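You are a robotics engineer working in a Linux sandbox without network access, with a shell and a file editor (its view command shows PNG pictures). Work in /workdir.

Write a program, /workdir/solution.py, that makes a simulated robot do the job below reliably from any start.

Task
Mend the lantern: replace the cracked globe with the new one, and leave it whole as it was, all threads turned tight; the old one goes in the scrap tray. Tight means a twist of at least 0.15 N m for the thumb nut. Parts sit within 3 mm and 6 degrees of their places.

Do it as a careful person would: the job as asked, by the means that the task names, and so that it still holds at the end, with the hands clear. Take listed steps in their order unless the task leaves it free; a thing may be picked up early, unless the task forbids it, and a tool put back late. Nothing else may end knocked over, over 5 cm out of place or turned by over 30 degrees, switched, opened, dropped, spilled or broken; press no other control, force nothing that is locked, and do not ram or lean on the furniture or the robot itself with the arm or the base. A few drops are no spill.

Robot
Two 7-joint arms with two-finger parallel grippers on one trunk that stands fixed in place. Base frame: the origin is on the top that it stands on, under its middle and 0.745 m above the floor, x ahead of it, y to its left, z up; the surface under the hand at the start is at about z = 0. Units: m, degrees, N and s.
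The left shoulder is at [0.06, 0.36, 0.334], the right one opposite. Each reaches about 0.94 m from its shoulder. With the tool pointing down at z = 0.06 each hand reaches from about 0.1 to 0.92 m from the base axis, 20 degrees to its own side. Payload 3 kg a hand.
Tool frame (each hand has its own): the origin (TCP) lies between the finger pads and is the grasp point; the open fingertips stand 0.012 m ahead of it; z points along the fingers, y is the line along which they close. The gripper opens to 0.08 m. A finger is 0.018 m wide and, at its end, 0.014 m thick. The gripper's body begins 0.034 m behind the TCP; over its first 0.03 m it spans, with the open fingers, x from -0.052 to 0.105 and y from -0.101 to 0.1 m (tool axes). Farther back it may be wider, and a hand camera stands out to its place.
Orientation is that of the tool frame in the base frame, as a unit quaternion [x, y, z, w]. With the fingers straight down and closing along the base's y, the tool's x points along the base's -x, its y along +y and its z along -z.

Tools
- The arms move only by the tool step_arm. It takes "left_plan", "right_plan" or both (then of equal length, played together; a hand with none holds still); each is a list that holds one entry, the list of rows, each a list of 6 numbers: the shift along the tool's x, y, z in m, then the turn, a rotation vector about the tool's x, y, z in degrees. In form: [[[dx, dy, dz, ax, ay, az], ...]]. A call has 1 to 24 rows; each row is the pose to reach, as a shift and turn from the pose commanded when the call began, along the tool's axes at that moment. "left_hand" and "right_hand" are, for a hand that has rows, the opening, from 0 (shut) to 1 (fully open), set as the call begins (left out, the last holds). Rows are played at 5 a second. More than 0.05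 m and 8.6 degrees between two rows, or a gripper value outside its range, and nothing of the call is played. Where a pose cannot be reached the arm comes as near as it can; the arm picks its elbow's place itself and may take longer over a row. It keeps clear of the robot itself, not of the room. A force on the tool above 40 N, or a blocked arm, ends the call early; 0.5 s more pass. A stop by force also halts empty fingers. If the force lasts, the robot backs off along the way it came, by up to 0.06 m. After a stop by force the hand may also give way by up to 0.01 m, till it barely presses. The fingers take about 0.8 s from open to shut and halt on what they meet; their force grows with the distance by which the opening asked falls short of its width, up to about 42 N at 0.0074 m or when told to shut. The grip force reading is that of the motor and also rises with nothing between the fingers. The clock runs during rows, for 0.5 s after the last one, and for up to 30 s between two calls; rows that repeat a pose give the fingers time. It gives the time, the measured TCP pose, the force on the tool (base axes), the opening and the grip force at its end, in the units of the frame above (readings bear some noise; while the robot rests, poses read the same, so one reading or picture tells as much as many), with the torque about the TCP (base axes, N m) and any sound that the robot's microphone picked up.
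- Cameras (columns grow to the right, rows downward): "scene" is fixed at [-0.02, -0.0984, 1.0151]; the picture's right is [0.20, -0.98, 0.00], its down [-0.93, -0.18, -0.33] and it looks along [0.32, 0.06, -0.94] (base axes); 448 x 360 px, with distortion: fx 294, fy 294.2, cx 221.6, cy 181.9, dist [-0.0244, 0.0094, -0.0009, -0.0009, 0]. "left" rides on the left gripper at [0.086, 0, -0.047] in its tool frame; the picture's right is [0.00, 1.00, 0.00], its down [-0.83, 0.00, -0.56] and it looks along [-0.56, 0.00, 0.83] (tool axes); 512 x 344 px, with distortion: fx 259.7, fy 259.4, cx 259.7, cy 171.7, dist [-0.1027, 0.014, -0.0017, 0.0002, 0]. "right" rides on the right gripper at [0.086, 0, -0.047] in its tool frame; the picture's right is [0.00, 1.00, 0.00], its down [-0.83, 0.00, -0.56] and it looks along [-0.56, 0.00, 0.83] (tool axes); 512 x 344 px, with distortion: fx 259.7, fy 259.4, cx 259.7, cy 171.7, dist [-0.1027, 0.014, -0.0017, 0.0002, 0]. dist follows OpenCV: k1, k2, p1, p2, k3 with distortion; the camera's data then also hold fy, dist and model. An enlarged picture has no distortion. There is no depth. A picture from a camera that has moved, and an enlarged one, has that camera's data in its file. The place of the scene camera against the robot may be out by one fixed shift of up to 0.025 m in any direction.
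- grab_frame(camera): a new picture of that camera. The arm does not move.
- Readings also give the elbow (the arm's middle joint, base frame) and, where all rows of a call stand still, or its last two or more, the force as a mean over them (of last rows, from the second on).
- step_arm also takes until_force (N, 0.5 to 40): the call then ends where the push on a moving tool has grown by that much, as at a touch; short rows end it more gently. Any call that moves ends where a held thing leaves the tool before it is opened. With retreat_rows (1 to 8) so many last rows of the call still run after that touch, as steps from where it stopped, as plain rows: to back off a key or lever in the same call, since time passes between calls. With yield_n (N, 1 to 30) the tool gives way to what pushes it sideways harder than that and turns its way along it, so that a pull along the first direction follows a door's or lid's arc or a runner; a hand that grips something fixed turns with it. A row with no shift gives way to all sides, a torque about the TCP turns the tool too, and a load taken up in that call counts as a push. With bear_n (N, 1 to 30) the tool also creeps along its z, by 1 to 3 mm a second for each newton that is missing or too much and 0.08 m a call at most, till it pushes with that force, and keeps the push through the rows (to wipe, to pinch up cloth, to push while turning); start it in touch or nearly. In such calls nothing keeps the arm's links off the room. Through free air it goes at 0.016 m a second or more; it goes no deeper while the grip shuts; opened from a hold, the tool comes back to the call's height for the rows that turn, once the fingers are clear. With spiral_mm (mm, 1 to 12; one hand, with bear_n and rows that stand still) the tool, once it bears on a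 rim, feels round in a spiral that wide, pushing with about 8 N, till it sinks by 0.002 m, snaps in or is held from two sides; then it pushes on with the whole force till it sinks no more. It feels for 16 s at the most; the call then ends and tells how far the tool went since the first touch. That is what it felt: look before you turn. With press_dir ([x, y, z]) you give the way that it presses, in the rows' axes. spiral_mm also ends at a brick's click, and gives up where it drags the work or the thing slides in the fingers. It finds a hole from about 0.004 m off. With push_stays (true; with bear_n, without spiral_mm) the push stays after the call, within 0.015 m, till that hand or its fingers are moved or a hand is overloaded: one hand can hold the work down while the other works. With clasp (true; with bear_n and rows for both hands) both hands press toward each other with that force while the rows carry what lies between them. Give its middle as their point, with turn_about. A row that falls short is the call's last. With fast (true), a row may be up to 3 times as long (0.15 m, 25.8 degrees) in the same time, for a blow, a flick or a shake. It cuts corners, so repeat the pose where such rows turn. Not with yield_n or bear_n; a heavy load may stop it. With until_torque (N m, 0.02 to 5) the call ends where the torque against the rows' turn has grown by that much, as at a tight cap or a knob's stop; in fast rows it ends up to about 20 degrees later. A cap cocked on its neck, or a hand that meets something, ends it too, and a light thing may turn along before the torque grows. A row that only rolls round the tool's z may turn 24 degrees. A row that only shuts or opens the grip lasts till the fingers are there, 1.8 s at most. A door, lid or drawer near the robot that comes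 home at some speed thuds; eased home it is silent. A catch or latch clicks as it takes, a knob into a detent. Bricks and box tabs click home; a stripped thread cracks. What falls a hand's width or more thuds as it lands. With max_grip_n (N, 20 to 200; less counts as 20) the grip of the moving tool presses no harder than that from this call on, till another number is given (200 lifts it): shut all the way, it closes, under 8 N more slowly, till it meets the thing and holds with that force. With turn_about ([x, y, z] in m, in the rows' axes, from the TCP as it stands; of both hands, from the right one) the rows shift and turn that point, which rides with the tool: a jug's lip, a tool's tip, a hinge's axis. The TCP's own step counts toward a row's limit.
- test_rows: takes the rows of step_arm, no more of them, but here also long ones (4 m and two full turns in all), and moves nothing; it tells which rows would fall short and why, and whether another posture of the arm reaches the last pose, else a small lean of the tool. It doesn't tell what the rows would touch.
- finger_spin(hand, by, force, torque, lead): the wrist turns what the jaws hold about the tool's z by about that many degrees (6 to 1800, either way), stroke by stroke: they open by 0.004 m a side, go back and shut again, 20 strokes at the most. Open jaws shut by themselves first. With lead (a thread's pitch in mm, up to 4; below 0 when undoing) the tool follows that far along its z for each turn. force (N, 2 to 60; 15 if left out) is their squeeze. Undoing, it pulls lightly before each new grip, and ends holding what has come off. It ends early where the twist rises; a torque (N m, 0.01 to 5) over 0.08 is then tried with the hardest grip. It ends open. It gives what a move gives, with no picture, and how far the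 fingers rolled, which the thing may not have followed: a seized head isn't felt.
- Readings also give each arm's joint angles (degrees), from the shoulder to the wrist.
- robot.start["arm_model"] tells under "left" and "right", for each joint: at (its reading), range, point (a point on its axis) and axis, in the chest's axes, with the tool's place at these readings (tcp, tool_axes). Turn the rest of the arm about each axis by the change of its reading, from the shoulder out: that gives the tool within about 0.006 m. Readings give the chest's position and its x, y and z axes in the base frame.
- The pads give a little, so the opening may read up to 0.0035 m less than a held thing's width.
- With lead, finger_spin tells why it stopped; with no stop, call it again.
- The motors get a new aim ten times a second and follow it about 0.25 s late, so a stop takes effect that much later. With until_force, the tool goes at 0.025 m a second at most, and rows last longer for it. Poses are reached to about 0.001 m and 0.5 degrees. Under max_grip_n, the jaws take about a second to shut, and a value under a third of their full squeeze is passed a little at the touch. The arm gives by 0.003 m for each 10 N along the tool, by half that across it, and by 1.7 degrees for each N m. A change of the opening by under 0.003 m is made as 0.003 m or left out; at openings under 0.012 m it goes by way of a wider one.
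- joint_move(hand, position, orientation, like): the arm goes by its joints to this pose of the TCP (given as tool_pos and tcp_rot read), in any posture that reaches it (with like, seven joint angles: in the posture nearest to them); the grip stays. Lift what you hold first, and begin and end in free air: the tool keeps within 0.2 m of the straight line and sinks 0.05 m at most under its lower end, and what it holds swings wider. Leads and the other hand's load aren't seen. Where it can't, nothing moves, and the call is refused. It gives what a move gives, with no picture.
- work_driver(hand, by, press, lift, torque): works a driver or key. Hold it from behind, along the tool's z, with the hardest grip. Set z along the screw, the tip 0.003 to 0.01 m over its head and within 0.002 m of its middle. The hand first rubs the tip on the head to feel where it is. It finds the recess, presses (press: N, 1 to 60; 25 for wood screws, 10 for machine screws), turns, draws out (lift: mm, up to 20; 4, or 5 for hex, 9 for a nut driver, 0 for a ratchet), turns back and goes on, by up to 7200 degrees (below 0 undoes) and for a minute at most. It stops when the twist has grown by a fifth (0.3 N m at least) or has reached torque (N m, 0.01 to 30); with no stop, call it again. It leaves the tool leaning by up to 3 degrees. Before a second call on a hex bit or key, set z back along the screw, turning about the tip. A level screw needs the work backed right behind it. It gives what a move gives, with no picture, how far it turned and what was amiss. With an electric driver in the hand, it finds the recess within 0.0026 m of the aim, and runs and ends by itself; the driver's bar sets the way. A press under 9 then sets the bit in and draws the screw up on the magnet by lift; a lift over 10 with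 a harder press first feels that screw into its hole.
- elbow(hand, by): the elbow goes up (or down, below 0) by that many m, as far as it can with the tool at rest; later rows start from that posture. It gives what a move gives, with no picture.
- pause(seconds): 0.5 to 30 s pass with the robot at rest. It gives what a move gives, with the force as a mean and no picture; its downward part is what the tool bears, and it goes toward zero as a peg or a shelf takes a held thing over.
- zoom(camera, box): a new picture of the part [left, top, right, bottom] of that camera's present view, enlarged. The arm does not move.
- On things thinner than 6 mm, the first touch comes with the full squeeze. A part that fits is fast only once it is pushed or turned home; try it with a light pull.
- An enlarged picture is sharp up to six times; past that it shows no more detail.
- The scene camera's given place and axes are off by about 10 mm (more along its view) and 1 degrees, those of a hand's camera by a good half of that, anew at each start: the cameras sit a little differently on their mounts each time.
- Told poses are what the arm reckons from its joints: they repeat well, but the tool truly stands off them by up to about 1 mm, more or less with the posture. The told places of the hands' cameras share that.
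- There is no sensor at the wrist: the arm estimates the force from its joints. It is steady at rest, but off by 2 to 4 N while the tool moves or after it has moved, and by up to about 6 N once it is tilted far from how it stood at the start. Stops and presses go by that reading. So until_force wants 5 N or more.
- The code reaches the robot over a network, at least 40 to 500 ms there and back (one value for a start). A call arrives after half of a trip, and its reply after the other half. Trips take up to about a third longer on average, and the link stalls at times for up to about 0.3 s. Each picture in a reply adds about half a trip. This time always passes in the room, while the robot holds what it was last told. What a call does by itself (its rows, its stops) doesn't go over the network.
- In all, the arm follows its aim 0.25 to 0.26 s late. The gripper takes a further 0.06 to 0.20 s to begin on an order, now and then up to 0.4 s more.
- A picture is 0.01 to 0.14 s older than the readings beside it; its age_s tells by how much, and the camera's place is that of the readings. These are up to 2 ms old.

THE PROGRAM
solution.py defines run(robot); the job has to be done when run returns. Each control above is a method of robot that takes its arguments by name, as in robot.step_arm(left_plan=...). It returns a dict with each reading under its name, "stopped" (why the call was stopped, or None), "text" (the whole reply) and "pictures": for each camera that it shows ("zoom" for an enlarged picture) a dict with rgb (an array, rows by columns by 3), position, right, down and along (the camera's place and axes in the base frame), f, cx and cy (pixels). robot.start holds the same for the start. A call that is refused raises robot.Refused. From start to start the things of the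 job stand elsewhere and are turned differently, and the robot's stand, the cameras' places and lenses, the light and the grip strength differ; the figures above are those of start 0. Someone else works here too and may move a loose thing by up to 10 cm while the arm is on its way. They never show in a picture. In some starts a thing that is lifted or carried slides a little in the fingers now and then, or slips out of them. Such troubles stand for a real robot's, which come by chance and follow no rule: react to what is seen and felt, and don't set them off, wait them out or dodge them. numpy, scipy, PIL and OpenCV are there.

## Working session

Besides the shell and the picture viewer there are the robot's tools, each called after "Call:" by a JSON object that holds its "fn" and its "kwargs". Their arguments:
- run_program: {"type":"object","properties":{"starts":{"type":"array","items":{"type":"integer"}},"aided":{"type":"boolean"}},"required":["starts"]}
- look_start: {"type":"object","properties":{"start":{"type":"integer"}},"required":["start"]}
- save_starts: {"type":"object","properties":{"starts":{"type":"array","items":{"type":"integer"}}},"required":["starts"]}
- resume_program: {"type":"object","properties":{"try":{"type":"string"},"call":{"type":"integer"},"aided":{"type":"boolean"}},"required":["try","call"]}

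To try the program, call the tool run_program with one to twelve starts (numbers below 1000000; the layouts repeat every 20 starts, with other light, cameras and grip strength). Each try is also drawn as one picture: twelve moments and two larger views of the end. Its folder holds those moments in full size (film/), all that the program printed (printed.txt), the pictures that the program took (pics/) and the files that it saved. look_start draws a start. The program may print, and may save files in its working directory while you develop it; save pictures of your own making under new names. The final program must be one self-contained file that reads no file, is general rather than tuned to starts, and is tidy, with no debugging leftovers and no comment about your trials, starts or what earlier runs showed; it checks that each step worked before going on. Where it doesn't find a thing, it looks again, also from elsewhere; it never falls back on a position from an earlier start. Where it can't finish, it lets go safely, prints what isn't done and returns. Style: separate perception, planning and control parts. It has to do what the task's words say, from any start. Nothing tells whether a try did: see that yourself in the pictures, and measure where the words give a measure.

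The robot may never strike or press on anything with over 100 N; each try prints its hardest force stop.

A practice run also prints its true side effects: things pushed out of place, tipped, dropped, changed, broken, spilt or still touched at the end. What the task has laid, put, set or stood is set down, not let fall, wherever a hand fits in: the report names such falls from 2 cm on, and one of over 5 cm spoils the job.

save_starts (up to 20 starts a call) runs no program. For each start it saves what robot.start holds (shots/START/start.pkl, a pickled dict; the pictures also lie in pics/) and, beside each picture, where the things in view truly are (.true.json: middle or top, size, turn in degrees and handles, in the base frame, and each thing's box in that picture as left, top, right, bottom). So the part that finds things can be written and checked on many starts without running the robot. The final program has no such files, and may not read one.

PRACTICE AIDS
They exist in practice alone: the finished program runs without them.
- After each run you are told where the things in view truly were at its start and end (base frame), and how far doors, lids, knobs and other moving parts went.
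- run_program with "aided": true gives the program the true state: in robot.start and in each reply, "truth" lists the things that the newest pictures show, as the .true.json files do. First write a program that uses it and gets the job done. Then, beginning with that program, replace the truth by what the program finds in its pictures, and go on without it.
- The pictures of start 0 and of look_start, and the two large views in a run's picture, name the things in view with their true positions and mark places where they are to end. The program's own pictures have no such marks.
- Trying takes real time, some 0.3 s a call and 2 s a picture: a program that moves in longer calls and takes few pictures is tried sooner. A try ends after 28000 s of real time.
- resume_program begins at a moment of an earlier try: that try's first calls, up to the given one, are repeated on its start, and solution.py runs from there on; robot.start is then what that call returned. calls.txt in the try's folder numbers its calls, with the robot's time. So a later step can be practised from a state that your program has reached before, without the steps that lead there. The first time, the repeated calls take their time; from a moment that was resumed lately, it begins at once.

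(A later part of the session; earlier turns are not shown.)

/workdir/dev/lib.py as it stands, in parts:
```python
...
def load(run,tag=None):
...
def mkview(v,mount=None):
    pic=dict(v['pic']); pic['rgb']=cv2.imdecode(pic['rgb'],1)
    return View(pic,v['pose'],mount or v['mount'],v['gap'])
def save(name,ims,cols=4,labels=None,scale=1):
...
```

```bash
cd /workdir && cat src/30_arm.py src/40_job.py
```

```text
# ======================================================================================
# Control
# ======================================================================================

class Arm:
    """One arm with its gripper and camera. A pose is a TCP position with a yaw and a pitch (see tool_axes)."""

    def __init__(self, robot, name):
        self.robot, self.name, self.reply = robot, name, robot.start
        self.side = 1 if name == "left" else -1
        self.model, self.chest = robot.start["arm_model"][name], np.array(robot.start["chest position"])
        self.shoulder = (self.chest + self.model["point"][0])[:2]
        self.lens = robot.start["pictures"][name]
        position, axes = self.pose
        camera_axes = np.c_[self.lens["right"], self.lens["down"], self.lens["along"]]
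        self.mount = Mount(axes.T @ (self.lens["position"] - position), Rotation.from_matrix(axes.T @ camera_axes).as_matrix())
        self.wood = None
        self.take_over()

    def reading(self, key):
        return self.reply[f"{self.name}_{key}"]

    @property
    def pose(self):
        return np.array(self.reading("tool_pos")), Rotation.from_quat(self.reading("tcp_rot")).as_matrix()

    @property
    def gap(self):
        return self.reading("finger_gap")

    @property
    def force(self):
        return np.array(self.reading("ft_force"))

    def azimuth(self, position):
        return bearing(position[:2] - self.shoulder)

    def take_over(self):
        """Takes the measured pose for the commanded one, after a call that ended elsewhere than asked."""
        self.aim, self.aim_axes = self.pose
        rough = self.azimuth(self.aim) + self.side * self.reading("joint angles")[6]
        self.yaw = rough + wrap(bearing(self.aim_axes[:, 1]) - 90 - rough)
        self.pitch = math.degrees(math.asin(np.clip(self.aim_axes[2, 0], -1, 1)))

    def path(self, goals, step, turn, ease):
        """Poses, one for each row, along straight lines through the goals."""
        poses, last = [], np.r_[self.aim, self.yaw, self.pitch]
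        for goal in goals:
            change = goal - last
            rows = max(length(change[:3]) / step, length(change[3:]) / turn)
            count = max(1, math.ceil(rows * (1.5 if ease else 1) - 1e-6))
            for part in np.arange(1, count + 1) / count:
                poses.append(last + change * (part * part * (3 - 2 * part) if ease else part))
            last = goal
        return poses

    def rows(self, poses):
        shifts = [self.aim_axes.T @ (pose[:3] - self.aim) for pose in poses]
        turns = [Rotation.from_matrix(self.aim_axes.T @ tool_axes(*pose[3:])).as_rotvec(degrees=True) for pose in poses]
        turns = [turn * (1 - 360 / length(turn)) if abs(pose[3] - self.yaw) > 180 else turn for pose, turn in zip(poses, turns)]
        return [[float(value) for value in np.r_[shift, turn]] for shift, turn in zip(shifts, turns)]

    def goal(self, position=None, yaw=None, pitch=None):
        return np.r_[self.aim if position is None else position,
                     self.yaw if yaw is None else yaw, self.pitch if pitch is None else pitch]

    def play(self, poses, opening=None, **options):
        """Plays poses as rows. Returns why it stopped early, or None."""
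        if opening is not None:
            options[f"{self.name}_hand"] = float(np.clip(opening / 0.08, 0, 1))
        while poses:
            count = next((i for i, pose in enumerate(poses[:24]) if abs(pose[3] - self.yaw) > 150), 24)
            part, poses = poses[:count], poses[count:]
            self.reply = self.robot.step_arm(**{f"{self.name}_plan": [self.rows(part)]}, **options)
            options.pop(f"{self.name}_hand", None)
            self.aim, (self.yaw, self.pitch) = part[-1][:3].copy(), part[-1][3:]
            self.aim_axes = tool_axes(self.yaw, self.pitch)
            stop = self.reply["stopped"] or next((key for key in self.reply if "out of reach" in key), None)
            debug_move(self, stop)  # DEBUG
            if stop:
                self.take_over()
                return stop
        return None

    def move(self, *goals, step=0.045, turn=8.0, ease=False, wait=0, settle=0, **options):
        poses = self.path(goals, step, turn, ease)
        return self.play([self.goal()] * wait + poses + poses[-1:] * settle, **options)

    def trim(self):
        """In free air: learns from the measured pose where the commanded one truly is."""
        position, axes = self.pose
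        self.aim = self.aim + 0.7 * (position - self.aim)
        slant = Rotation.from_matrix(self.aim_axes.T @ axes).as_rotvec(degrees=True)
        self.aim_axes = self.aim_axes @ rotation(0.5 * slant)

    def grip(self, opening, **options):
        return self.play([self.goal()], opening=opening, **options)

    def look(self, points=None):
        """A picture from the hand camera; enlarged round the given points."""
        if points is None:
            picture = self.robot.grab_frame(camera=self.name)["pictures"][self.name]
        else:
            whole = View(self.lens, self.pose, self.mount.pose(), self.gap)
            pixels, size = whole.project(points), np.array([whole.width, whole.height])
            low, high = np.clip(pixels.min(0), 0, size), np.clip(pixels.max(0), 0, size)
            half = size * np.clip(np.max((high - low) / size), 0.2, 1.0) / 2
            middle = np.clip((low + high) / 2, half, size - half)
            box = [int(round(value)) for value in np.r_[middle - half, middle + half]]
            picture = self.robot.zoom(camera=self.name, box=box)["pictures"]["zoom"]
        debug_view(self, picture)  # DEBUG
        return View(picture, self.pose, self.mount.pose(), self.gap)


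    def posture(self, angles):
        """Goes by the joints to a posture."""
        position, axes = np.array(self.model["tcp"]), np.array(self.model["tool_axes"])
        for joint in reversed(range(7)):
            turn = rotation(np.array(self.model["axis"][joint]) * (angles[joint] - self.model["at"][joint]))
            position, axes = self.model["point"][joint] + turn @ (position - self.model["point"][joint]), turn @ axes
        self.reply = self.robot.joint_move(hand=self.name, position=(self.chest + position).tolist(),
                                           orientation=Rotation.from_matrix(axes).as_quat().tolist(),
                                           like=[float(angle) for angle in angles])
        debug_move(self, self.reply["stopped"])  # DEBUG
        self.take_over()

    def reaches(self, goals):
        reply = self.robot.test_rows(**{f"{self.name}_plan": [self.rows(goals)]})
        log("   test", goals[-1], reply["text"][:150])  # DEBUG
        return not any("fall short" in key for key in reply)

    def go(self, *goals, **options):
        """A move that has to arrive."""
        stop = self.move(*goals, **options)
        if stop:
            raise Trouble(f"the {self.name} arm was stopped: {stop}")

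    def route(self, position, yaw, pitch=0.0, height=0.0):
        """Goals that lead to a pose: up to the height, across with room for the shoulder, and down."""
        height = max(height, min(self.aim[2], position[2]))
        first, last = self.goal(at(self.aim, max(height, self.aim[2]))), self.goal(at(position, max(height, position[2])), yaw, pitch)
        middle = (first + last) / 2
        middle[:2] = self.shoulder + heading(self.azimuth(middle)) * max(length(middle[:2] - self.shoulder), NEAR_REACH)
        goals = [first] * bool(first[2] > self.aim[2] + 0.002) + [middle, last]
        return goals + [self.goal(position, yaw, pitch)] * bool(last[2] > position[2] + 0.002)

    def travel(self, position, yaw, pitch=0.0, height=0.0, **options):
        self.go(*self.route(position, yaw, pitch, height), settle=1, **options)
        self.trim()

    def centre_on(self, position, tolerance=0.0006, yaw=None):
        """Small corrections in free air, till the tool stands at the position."""
        for _ in range(3):
            if length(self.pose[0] - position) < tolerance and yaw is None:
                return
            self.go(self.goal(position, yaw), step=0.01, settle=1)
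            self.aim, yaw = self.pose[0], None

    def touch_down(self, z, depth=0.008, force=5.0):
        """Goes slowly down, from where it is to depth below z at most, till the tool bears. Returns the height, or None."""
        for _ in range(3):
            stop = self.move(self.goal(at(self.aim, z - depth)), step=0.0007, until_force=force)
            if not stop:
                return None
            log("   touch", self.pose[0][2] - z, self.force, stop)  # DEBUG
            return self.pose[0][2]


# ======================================================================================
# The job
# ======================================================================================

NUT_GRIP = 0.0055           # TCP over a nut's top while it is turned
NUT_OPENING = 0.032
CLEAR = 0.2                 # TCP height at which empty fingers pass over everything


class Job:
    def __init__(self, robot):
        self.robot = robot
        self.arms = [Arm(robot, name) for name in ("left", "right")]
        self.arm = self.survey = self.lantern = None
        self.tops = [NUT_TOP, NUT_TOP]

    # ---- arms ----

    def use(self, arm, work):
        """Makes an arm the working one, and turns the other's shoulder narrow side on to the work."""
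        if arm is self.arm:
            return
        other = next(one for one in self.arms if one is not arm)
        for one in self.arms:
            if one.aim[2] < 0.4:
                one.go(one.goal(at(one.aim, 0.42)))
        turn = float(np.clip(-other.side * other.azimuth(np.asarray(work)), 10, 70))
        other.posture([turn, 0, -turn - 55, 105, 0, 75, -45])
        arm.posture([5, -30, 0, 125, 0, 115, 0])
        self.arm = arm

    def look_round(self):
        arm, views = self.arm, []
        across = sorted((0.33, 0.06, -0.2), key=lambda y: abs(arm.side * y - arm.aim[1]))
        for y in sorted(across, reverse=across[0] > 0):
            arm.travel(np.array([0.35, arm.side * y, 0.45]), 0, 30, height=0.3)
            DBG["tag"] = "survey"  # DEBUG
            views.append(arm.look())
        arm.wood = table_colour(views)
        self.survey = Survey(views, arm.wood)

    # ---- the lantern ----

    def find_lantern(self):
        arm = self.arm
        for xy in self.survey.lanterns():
            yaw = usable_yaws(arm, xy)[0]
            arm.travel(viewpoint(at(xy, NUT_TOP), yaw, 0.15, 0.04), yaw)
            DBG["tag"] = "find"  # DEBUG
            nuts = find_nut_pair(arm.look(circle(at(xy, NUT_TOP), 0.095)), xy)
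            if nuts and self.calibrate_on_nuts(nuts):
                return
        raise Trouble("the lantern was not found")

    def calibrate_on_nuts(self, nuts):
        arm = self.arm
        marks = [(NUT_TOP, [nut]) for nut in nuts]
        self.lantern = Lantern(arm.mount.learn(marks)[0])
        middle = usable_yaws(arm, self.lantern.centre, self.lantern.line + 90, 180, swing=50)[0]
        for yaw in sorted((middle - 45, middle + 45), key=lambda one: abs(one - arm.yaw)):
            centre = at(self.lantern.centre, NUT_TOP)
            arm.travel(viewpoint(centre, yaw, 0.055, 0.01), yaw)
            DBG["tag"] = "calibrate"  # DEBUG
            view = arm.look(circle(centre, 0.075))
            for post, (_, sightings) in zip(self.lantern.posts, marks):
                nut = sight_nut(view, at(post, NUT_TOP), 0.015, 0.012)
                sightings += [nut] * nut.good
            posts, misfit = arm.mount.learn(marks)
            self.lantern = Lantern(posts)
        log("calibrated", arm.mount.error, posts, misfit, length(posts[0] - posts[1]), [len(m[1]) for m in marks])  # DEBUG
        return misfit < 0.0004 and abs(length(posts[0] - posts[1]) - 2 * POST_OFFSET) < 0.002 and all(len(m[1]) > 1 for m in marks)

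    def measure_nuts(self):
        """Looks at both nuts from above. Returns how far the lantern has turned since it was last seen."""
        arm, before = self.arm, self.lantern.line
        centre = at(self.lantern.centre, NUT_TOP)
        arm.travel(viewpoint(centre, arm.yaw, 0.06), arm.yaw, height=0.18)
        DBG["tag"] = "overview"  # DEBUG
        view = arm.look(circle(centre, 0.08))
        nuts = [sight_nut(view, at(post, top), 0.015) for post, top in zip(self.lantern.posts, self.tops)]
        log("overview", [(round(n.support, 2), n.centre) for n in nuts], length((nuts[0].centre - nuts[1].centre)[:2]))  # DEBUG
        if not all(nut.good for nut in nuts):
            raise Trouble("the nuts are not where they were")
        self.lantern = Lantern([nut.centre for nut in nuts])
        return wrap(self.lantern.line - before)

    # ---- nuts on their posts ----

    def nut_yaw(self, index):
        """The yaw at which the fingers close across the line of the posts."""
        arm, post = self.arm, self.lantern.posts[index]
        for yaw in usable_yaws(arm, post, self.lantern.line, 180, swing=50):
            goals = arm.route(at(post, NUT_TOP), yaw, height=CLEAR)
            if arm.reaches(goals + [arm.goal(at(post, NUT_TOP), yaw + swing, 0) for swing in (-48, 48)]):
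                return yaw
        raise Trouble("a nut is out of reach")

    def square_yaw(self, yaw):
        return yaw + wrap(self.lantern.line - yaw, 180)

    def see_nut(self, index, reach):
        guess = at(self.lantern.posts[index], self.tops[index])
        DBG["tag"] = "nut"  # DEBUG
        nut = sight_nut(self.arm.look(circle(guess, NUT_RADIUS + reach + 0.002)), guess, reach, 0.002)
        log("nut", index, round(nut.support, 2), nut.centre, "tool", np.round(self.arm.pose[1].T @ (nut.centre - self.arm.pose[0]) * 1000, 1), "yaw", round(self.arm.yaw), self.arm.force, self.arm.reply["clock"])  # DEBUG
        if not nut.good:
            raise Trouble("a nut is not where it was")
        self.lantern.posts[index], self.tops[index] = nut.centre[:2], nut.centre[2]
        return nut.centre

    def straddle_nut(self, index, yaw, grip=NUT_GRIP):
        """From above: brings the open fingers down on either side of a nut."""
        arm = self.arm
        arm.travel(at(self.lantern.posts[index], self.tops[index] + 0.03), yaw, height=0.18, opening=NUT_OPENING)
        top = self.see_nut(index, 0.006)
        arm.go(arm.goal(top + UP * 0.018), arm.goal(top + UP * grip), step=0.012, settle=1)
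        arm.trim()

    def spin_nut(self, index, middle, sense, done, strokes):
        """Turns a nut stroke by stroke till its top has passed the height done. Returns whether it has."""
        arm = self.arm
        middle = self.square_yaw(middle)
        self.straddle_nut(index, middle - sense * half_stroke(self.tops[index]))
        for stroke in range(strokes):
            top = self.see_nut(index, 0.004)
            if sense * (top[2] - done) >= 0:
                return True
            arm.centre_on(top + UP * NUT_GRIP, 0.0008)
            turn = middle + sense * half_stroke(top[2]) - arm.yaw
            rise = THREAD_PITCH * turn / 360
            arm.go(arm.goal(arm.aim + UP * rise, arm.yaw + turn), turn=23, wait=3, opening=0.0)
            self.tops[index] += rise
            back = arm.yaw if stroke == strokes - 1 else middle - sense * half_stroke(self.tops[index])
            arm.go(arm.goal(top + UP * (NUT_GRIP + rise), back), turn=23, wait=2, settle=1, opening=NUT_OPENING)
            arm.trim()
        return False

    def run_nut(self, index, sense, done):
        middle = self.nut_yaw(index)
        for _ in range(6):
            if self.spin_nut(index, middle, sense, done, 9):
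                return middle
            self.measure_nuts()
        raise Trouble("a nut does not follow its thread")
```

```bash
cd /workdir && cat dev/debug.py dev/e6.py dev/e7.py dev/embed.py dev/lib.py build.sh
```

```text
import pickle, time
np.set_printoptions(precision=4, suppress=True, linewidth=220)
DBG = dict(views=0, quiet=False, tag='')
def log(*a):
    with open('log.txt','a') as f: print(*a,file=f)
def debug_move(arm, stop):
    if DBG['quiet'] and not stop: return
    p, R = arm.pose; r = arm.reply
    extra = {k: v for k, v in r.items() if k not in ('text', 'truth', 'pictures', 'clock') and not k.startswith(('left_', 'right_', 'chest', 'head pan', 'right joints', 'left joints')) and v is not None}
    log(f"  ~[{r['clock']:.1f}] {arm.name[0]} {p} yaw {arm.yaw:.0f} err {np.round((p-arm.aim)*1000,1)} F {arm.reading('ft_force')} Tz {arm.reading('ft_torque')[2]} gap {arm.gap} gf {arm.reading('grasp_force')} q7 {arm.reading('joint angles')[6]} {extra or ''}")
def debug_view(arm, picture):
    DBG['views'] += 1
    pic = dict(picture); pic['rgb'] = cv2.imencode('.png', np.asarray(picture['rgb']))[1]
    with open('views.pkl', 'ab') as f:
        pickle.dump(dict(n=DBG['views'], tag=DBG['tag'], hand=arm.name, pic=pic, pose=arm.pose, mount=arm.mount.pose(), gap=arm.gap, clock=arm.reply['clock'], truth=arm.reply.get('truth')), f)
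def truth(arm, *names):
    return [o for o in arm.reply.get('truth', []) if o['name'] in names and 'centre' in o]
def show(arm, *names):
    log('   truth', ' | '.join(f"{o['name'][-5:]} {o.get('centre')} {o.get('yaw')} t{o.get('tilt')}" for o in truth(arm, *names)))
def debug_scores(x): log('   scores',np.round(x,2))
def checkpoint(job,name):
    st={k:v for k,v in job.__dict__.items() if k not in('robot','arms','arm','survey')}
    arms=[{k:v for k,v in a.__dict__.items() if k not in('robot','reply')} for a in job.arms]
    log('CHECKPOINT',name,job.arm.reply['clock'])
    pickle.dump((plain(st),plain(arms),job.arms.index(job.arm)),open(f'cp_{name}.pkl','wb'))
def plain(x):
    if isinstance(x,dict): return {k:plain(v) for k,v in x.items()}
    if isinstance(x,(list,tuple)): return type(x)(plain(v) for v in x)
    if type(x).__name__ in globals() and hasattr(x,'__dict__'): return {'__class':type(x).__name__,**plain(x.__dict__)}
    return x

def lift_nut(job,i,middle):
    a=job.arm
    job.straddle_nut(i,job.square_yaw(middle),0.001)
    a.centre_on(job.see_nut(i,0.004)+UP*0.001)
    a.grip(0.0); f=a.force
    for dz in (0.0025,0.008):
        a.go(a.goal(a.aim+UP*dz),step=0.003,settle=1); log('pull',a.force-f,a.gap)
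        assert (a.force-f)[2]>-3.5
    a.go(a.goal(at(a.aim,0.19)),step=0.02)
def set_down(job,xy,yaw,hang,opening):
    a=job.arm
    a.travel(at(xy,hang+0.05),yaw,height=0.19 if hang<0.03 else 0.2,step=0.03)
    DBG['tag']='spot'; a.look()
    a.go(a.goal(at(xy,hang+0.008)),step=0.02,settle=1)
    z=a.touch_down(hang); a.grip(opening); a.go(a.goal(a.aim+UP*0.05),step=0.02); DBG['tag']='parked'; a.look(); show(a,'thumb nut','lantern hood')
    a.go(a.goal(at(a.aim,CLEAR)))

def run(robot):
    DBG['quiet']=True
    job=Job(robot); job.use(job.arms[0],[0.25,0]); a=job.arm
    job.look_round(); job.find_lantern(); show(a,'thumb nut','lantern base')
    taken=[]; job.spots=[]
    for r in (0.06,0.03,0.03):
        xy,yaw=resting_spots(a,job.survey,job.lantern.centre,r,taken)[0]; taken.append((xy,r)); job.spots.append((xy,yaw))
    log('spots',job.spots)
    m0=job.run_nut(0,1,NUT_TOP+0.005); job.measure_nuts()
    m1=job.run_nut(1,1,NUT_TOP+0.0058); job.spin_nut(1,m1,1,1.0,2); job.measure_nuts()
    lift_nut(job,1,m1); set_down(job,*job.spots[1],0.015,0.04)
    job.spin_nut(0,m0,1,NUT_TOP+0.0058,8); job.spin_nut(0,m0,1,1.0,2)
    lift_nut(job,0,m0); set_down(job,*job.spots[2],0.015,0.04)
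    show(a,'thumb nut','lantern base')
    a.travel(viewpoint(at(job.lantern.centre,NUT_TOP),m0,0.06),m0,height=CLEAR)
    checkpoint(job,'nutsoff')
    DBG['tag']='studs'; a.look()

def shot(a,tag,pts=None):
    DBG['tag']=tag; return a.look(pts)
def run(robot):
    DBG['quiet']=True
    job=resumed(robot); a=job.arm; ALL=('lantern base','lantern hood','cracked globe','new globe')
    c=job.lantern.centre; show(a,*ALL); log('centre',c,job.lantern.line)
    y=usable_yaws(a,c,job.lantern.line+90,180,swing=10)[0]
    a.travel(viewpoint(at(c,NUT_TOP),y,0.06),y,opening=0.045); shot(a,'hood_on'); shot(a,'hood_on_z',circle(at(c,0.14),0.07))
    a.travel(at(c,0.185),y); shot(a,'hood_near')
    a.go(a.goal(at(c,0.16)),step=0.012,settle=1); a.trim(); a.centre_on(at(c,0.16)); shot(a,'hood_straddle')
    a.grip(0.0); f=a.force; log('knob gap',a.gap)
    for dz in (0.003,0.005,0.01,0.012):
        a.go(a.goal(a.aim+UP*dz),step=0.003,settle=1); log('lift',a.force-f); show(a,*ALL)
    shot(a,'hood_held_over'); a.go(a.goal(a.aim+UP*0.02),step=0.01); shot(a,'hood_held_high')
    xy,yaw=job.spots[0]
    a.travel(at(xy,0.08),yaw,height=0.21,step=0.03); shot(a,'hood_held_table')
    a.go(a.goal(at(xy,0.046)),step=0.02,settle=1); log('touch',a.touch_down(0.038)); a.grip(0.045); show(a,*ALL)
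    a.travel(viewpoint(at(xy,0.02),yaw,0.07),yaw); shot(a,'hood_parked')
    a.travel(viewpoint(at(c,NUT_TOP),y,0.06),y,height=CLEAR,opening=0.075); shot(a,'globe_on')
    y=usable_yaws(a,c,job.lantern.line,180,swing=10)[0]
    a.travel(at(c,0.17),y); shot(a,'globe_near')
    a.go(a.goal(at(c,0.117)),step=0.015,settle=1); a.trim(); a.centre_on(at(c,0.117)); shot(a,'globe_straddle')
    a.grip(0.0,max_grip_n=20); f=a.force; log('globe gap',a.gap,a.reading('grasp_force'))
    for dz in (0.003,0.005,0.01,0.02):
        a.go(a.goal(a.aim+UP*dz),step=0.004,settle=1); log('lift',a.force-f,a.gap); show(a,*ALL)
    shot(a,'globe_held_low')
    a.go(a.goal(at(c,0.225)),step=0.02); shot(a,'globe_held_high')
    t=np.array(truth(a,'scrap tray')[0]['centre'][:2]); yaw=usable_yaws(a,t)[0]
    a.travel(at(t,0.11),yaw,height=0.225,step=0.03); shot(a,'globe_held_tray')
    a.go(a.goal(at(t,0.077)),step=0.02,settle=1); log('touch',a.touch_down(0.069)); a.grip(0.075); show(a,*ALL)
    a.travel(viewpoint(at(t,0.079),yaw,0.07),yaw,height=0.12); shot(a,'globe_in_tray')
    for dy in (90,45,0):
        y=usable_yaws(a,c,job.lantern.line+dy,180,swing=10)[0]
        a.travel(viewpoint(at(c,0.141),y,0.04),y,height=0.18); shot(a,f'bare{dy}')
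    shot(a,'bare_z',circle(at(c,0.055),0.045))
    a.travel(viewpoint(at(c,0.141),y,0.06,0.06),y); show(a,*ALL)
    checkpoint(job,'bare'); shot(a,'bare_top')
# embed.py RUN CHECKPOINT -> dev/state.py ; prints the call to resume from
import sys,pickle,base64,zlib,numpy as np,re
run,name=sys.argv[1:3]
st,arms,k=pickle.load(open(f'runs/{run}/cp_{name}.pkl','rb'))
st['survey']=None
for a in arms:
    a['lens']=dict(a['lens'],rgb=np.zeros_like(a['lens']['rgb'])); a['mount']['records']=[]
clock=float([l for l in open(f'runs/{run}/log.txt') if l.startswith(f'CHECKPOINT {name} ')][-1].split()[2])
calls=[l.split() for l in open(f'runs/{run}/calls.txt') if l[0].isdigit()]
print('resume',run,[c[0] for c in calls if c[3] in('step_arm','joint_move') and float(c[1])<=clock+0.051][-1])
open('dev/state.py','w').write(f"\nimport base64,zlib\nSTATE=pickle.loads(zlib.decompress(base64.b64decode({base64.b64encode(zlib.compress(pickle.dumps((st,arms,k))))!r})))\n"+'''
def unplain(x):
    if isinstance(x,dict):
        d={k:unplain(v) for k,v in x.items() if k!='__class'}
        if '__class' not in x: return d
        o=object.__new__(globals()[x['__class']]); o.__dict__.update(d); return o
    if isinstance(x,(list,tuple)): return type(x)(unplain(v) for v in x)
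    return x
def resumed(robot):
    st,arms,k=STATE
    job=unplain(dict(st,__class='Job')); job.robot=robot
    job.arms=[unplain(dict(a,__class='Arm')) for a in arms]
    for a in job.arms: a.robot,a.reply=robot,robot.start
    job.arm=job.arms[k]
    return job
''')
# offline helpers: exec sources, load saved views
import glob,pickle,sys,os
import numpy as np, cv2
exec(''.join(open(f).read() for f in sorted(glob.glob('/workdir/src/*.py'))),globals())
np.set_printoptions(precision=4, suppress=True, linewidth=200)
def log(*a): pass
SC=[]
def debug_scores(x): SC.append(np.round(x,2))
def load(run,tag=None):
    out=[]
    with open(f'/workdir/runs/{run}/views.pkl','rb') as f:
        try:
            while True:
                v=pickle.load(f)
                if tag is None or v['tag'].startswith(tag): out.append(v)
        except EOFError: pass
    return out
def mkview(v,mount=None):
    pic=dict(v['pic']); pic['rgb']=cv2.imdecode(pic['rgb'],1)
    return View(pic,v['pose'],mount or v['mount'],v['gap'])
def save(name,ims,cols=4,labels=None,scale=1):
    ims=[np.clip(i,0,255).astype(np.uint8) for i in ims]; ims=[np.dstack([i]*3) if i.ndim==2 else i for i in ims]
    ims=[cv2.resize(i,None,fx=scale,fy=scale,interpolation=cv2.INTER_AREA) for i in ims]
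    h=max(i.shape[0] for i in ims); w=max(i.shape[1] for i in ims); rows=-(-len(ims)//cols)
    out=np.zeros((rows*h,cols*w,3),np.uint8)
    for k,i in enumerate(ims):
        i=np.ascontiguousarray(i)
        if labels: cv2.putText(i,str(labels[k]),(3,13),0,0.45,(255,255,0),1)
        out[k//cols*h:k//cols*h+i.shape[0],k%cols*w:k%cols*w+i.shape[1]]=i
    cv2.imwrite(name,out[...,::-1])
def things(vs):
    T={}
    for v in vs:
        for o in v['truth'] or []:
            if 'centre' in o: T[o['name']]=o
    return T
def draw(im,view,pts,col=(255,0,255)):
    for p in view.project(np.asarray(pts).reshape(-1,3)):
        if 0<=p[0]<im.shape[1] and 0<=p[1]<im.shape[0]: im[int(p[1]+.5)%im.shape[0],int(p[0]+.5)%im.shape[1]]=col
#!/bin/bash
# build.sh [extra files]: development build with debug hooks
cat src/*.py dev/debug.py "$@" > solution.py && python3 -m py_compile solution.py && echo built
```

```bash
cd /workdir && cat dev/t4.py; cat runs/015_start109/log.txt | head -60; cat > dev/t5.py <<'EOF'
from dev.lib import *
vs=load('015_start109')
print([v['tag'] for v in vs])
save('my/a.png',[mkview(v).rgb for v in vs[:8]],cols=3,labels=[v['tag'] for v in vs[:8]])
save('my/b.png',[mkview(v).rgb for v in vs[8:]],cols=3,labels=[v['tag'] for v in vs[8:]])
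EOF
python3 -m dev.t5
```

```text
from dev.lib import *
V={v['tag']:mkview(v) for v in load('015_start109')}
c=np.array([0.3695,-0.0005]); u=heading(-87.3)
def fit(name,tags,p,r,span=2.0,use=None,fixz=False):
    x=np.r_[p,r]
    for sp in (span,span*0.7,1.0):
        R=[edge_rays(V[t],circle(x[:3],x[3],count=160),sp) for t in tags]
        f=least_squares(lambda q:np.r_[np.concatenate([ring_errors(V[t],ry,q[:3],q[3]) for t,ry in zip(tags,R)]),(q[2]-p[2])*(1e6 if fixz else 10)],x,loss='cauchy',f_scale=0.3,x_scale=1e-3); x=f.x
    print(name,np.round(x*1000,2),'inl',np.round(np.mean(np.abs(f.fun)<0.5),2),len(f.fun)); return x
B=['bare90','bare45','bare0','bare_top','bare_z']
for r in (0.0325,0.033,0.029,0.030): fit('collar',B,at(c,0.058),r)
fit('tank',B,at(c,0.05),0.06,3); fit('tank',B,at(c,0.05),0.057,2)
for sg in (1,-1):
    fit('shoulder',['bare90','bare45','bare0','globe_on','globe_near'],at(c+sg*0.048*u,0.127),0.006)
    fit('tip',['bare90','bare45','bare0','globe_on','globe_near','globe_straddle'],at(c+sg*0.048*u,0.141),0.002,1.5)
H=['hood_on','hood_on_z','hood_near','hood_straddle']
fit('knobtop',H,at(c,0.163),0.009); fit('knob',H,at(c,0.161),0.011); fit('dome',H,at(c,0.125),0.034)
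for sg in (1,-1): fit('ear',H,at(c+sg*0.048*u,0.132),0.011)
h=np.array([0.2225,0.048])
for sg in (1,-1): fit('ear',['hood_parked'],at(h+sg*0.048*heading(60),0.010),0.011,4,fixz=True); fit('hole',['hood_parked'],at(h+sg*0.048*heading(60),0.010),0.0038,4,fixz=True)
fit('rim',['globe_on','globe_near'],at(c,0.127),0.028); fit('rim',['globe_on','globe_near'],at(c,0.127),0.025)
def crop(t,p,n=40,k=5):
    w=V[t]; q=w.project(p); return cv2.resize(cv2.getRectSubPix(w.rgb,(2*n,2*n),tuple(map(float,q))),None,fx=k,fy=k,interpolation=cv2.INTER_CUBIC)
save('my/a.png',[crop('hood_on_z',at(c+0.048*u,0.135)),crop('hood_on_z',at(c,0.16),50,4),crop('bare90',at(c+0.048*u,0.135)),crop('globe_straddle',at(c-0.048*u,0.133),66,3),crop('hood_held_over',at(c+0.048*u,0.15),50,4),crop('hood_parked',at(h+0.048*heading(60),0.01)),crop('bare_z',at(c+[0.028,0],0.058),50,4),crop('globe_on',at(c+[0.02,0],0.127),50,4)],4)
   truth  base [0.37, -0.001, 0.071] -87.0 t0 | globe [0.255, 0.252, 0.042] -175.0 t0 |  hood [0.37, -0.001, 0.143] -87.0 t0 | globe [0.37, -0.001, 0.09] -87.0 t0
centre [ 0.3695 -0.0005] -87.6771524263816
knob gap 0.0211
lift [ 0.8  0.3 -2.4]
   truth  base [0.37, -0.001, 0.071] -87.0 t0 | globe [0.255, 0.252, 0.042] -175.0 t0 |  hood [0.37, 0.0, 0.146] -87.0 t0 | globe [0.37, -0.001, 0.09] -87.0 t0
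lift [ 0.5 -0.2 -2.5]
   truth  base [0.37, -0.001, 0.071] -87.0 t0 | globe [0.255, 0.252, 0.042] -175.0 t0 |  hood [0.37, 0.0, 0.151] -87.0 t0 | globe [0.37, -0.001, 0.09] -87.0 t0
lift [-0.1 -0.5 -2.2]
   truth  base [0.37, -0.001, 0.071] -87.0 t0 | globe [0.255, 0.252, 0.042] -175.0 t0 |  hood [0.37, 0.0, 0.161] -87.0 t0 | globe [0.37, -0.001, 0.09] -87.0 t0
lift [ 0.6 -0.8 -2.2]
   truth  base [0.37, -0.001, 0.071] -87.0 t0 | globe [0.255, 0.252, 0.042] -175.0 t0 |  hood [0.37, 0.0, 0.174] -87.0 t0 | globe [0.37, -0.001, 0.09] -87.0 t0
  ~[411.3] l [0.2224 0.0477 0.0374] yaw -30 err [ 0.4 -0.3  7.4] F [-0.9, -0.2, 0.9] Tz 0.22 gap 0.0211 gf 40.1 q7 68.4 {'stopped': "stopped in row 13 (left hand): the force on the tool changed by as much as was asked; the commanded pose now lies on the row's line, as far along as the tool got", 'stopped in row 13 (left hand)': "the force on the tool changed by as much as was asked; the commanded pose now lies on the row's line, as far along as the tool got"}
   touch -0.0005999999999999964 [-0.9 -0.2  0.9] stopped in row 13 (left hand): the force on the tool changed by as much as was asked; the commanded pose now lies on the row's line, as far along as the tool got
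touch 0.0374
   truth  base [0.37, -0.001, 0.071] -87.0 t0 | globe [0.255, 0.252, 0.042] -175.0 t0 |  hood [0.223, 0.048, 0.021] 60.0 t0 | globe [0.37, -0.001, 0.09] -87.0 t0
globe gap 0.056 20.5
lift [-0.4 -0.7 -1. ] 0.056
   truth  base [0.37, -0.001, 0.071] -87.0 t0 | globe [0.255, 0.252, 0.042] -175.0 t0 |  hood [0.223, 0.048, 0.021] 60.0 t0 | globe [0.37, -0.001, 0.092] -87.0 t0
lift [-0.4  1.   0.4] 0.056
   truth  base [0.37, -0.001, 0.071] -87.0 t0 | globe [0.255, 0.252, 0.042] -175.0 t0 |  hood [0.223, 0.048, 0.021] 60.0 t0 | globe [0.37, -0.001, 0.097] -87.0 t0
lift [ 0.3 -0.3 -0.6] 0.056
   truth  base [0.37, -0.001, 0.071] -87.0 t0 | globe [0.255, 0.252, 0.042] -175.0 t0 |  hood [0.223, 0.048, 0.021] 60.0 t0 | globe [0.37, -0.001, 0.107] -87.0 t0
lift [-0.3 -0.9 -0.4] 0.056
   truth  base [0.37, -0.001, 0.071] -87.0 t0 | globe [0.255, 0.252, 0.042] -175.0 t0 |  hood [0.223, 0.048, 0.021] 60.0 t0 | globe [0.371, -0.001, 0.128] -87.0 t0
  ~[441.0] l [ 0.3013 -0.2538  0.0686] yaw -120 err [0.3 0.2 7.6] F [-0.4, -0.4, 1.4] Tz 0.13 gap 0.056 gf 20.3 q7 -35.5 {'stopped': "stopped in row 16 (left hand): the force on the tool changed by as much as was asked; the commanded pose now lies on the row's line, as far along as the tool got", 'stopped in row 16 (left hand)': "the force on the tool changed by as much as was asked; the commanded pose now lies on the row's line, as far along as the tool got"}
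   touch -0.00040000000000001146 [-0.4 -0.4  1.4] stopped in row 16 (left hand): the force on the tool changed by as much as was asked; the commanded pose now lies on the row's line, as far along as the tool got
touch 0.0686
   truth  base [0.37, -0.001, 0.071] -87.0 t0 | globe [0.255, 0.252, 0.042] -175.0 t0 |  hood [0.223, 0.048, 0.021] 60.0 t0 | globe [0.302, -0.255, 0.042] -119.0 t0
   truth  base [0.37, -0.001, 0.071] -87.0 t0 | globe [0.255, 0.252, 0.042] -175.0 t0 |  hood [0.223, 0.048, 0.021] 60.0 t0 | globe [0.302, -0.255, 0.042] -119.0 t0
CHECKPOINT bare 454.2
['hood_on', 'hood_on_z', 'hood_near', 'hood_straddle', 'hood_held_over', 'hood_held_high', 'hood_held_table', 'hood_parked', 'globe_on', 'globe_near', 'globe_straddle', 'globe_held_low', 'globe_held_high', 'globe_held_tray', 'globe_in_tray', 'bare90', 'bare45', 'bare0', 'bare_z', 'bare_top']
```

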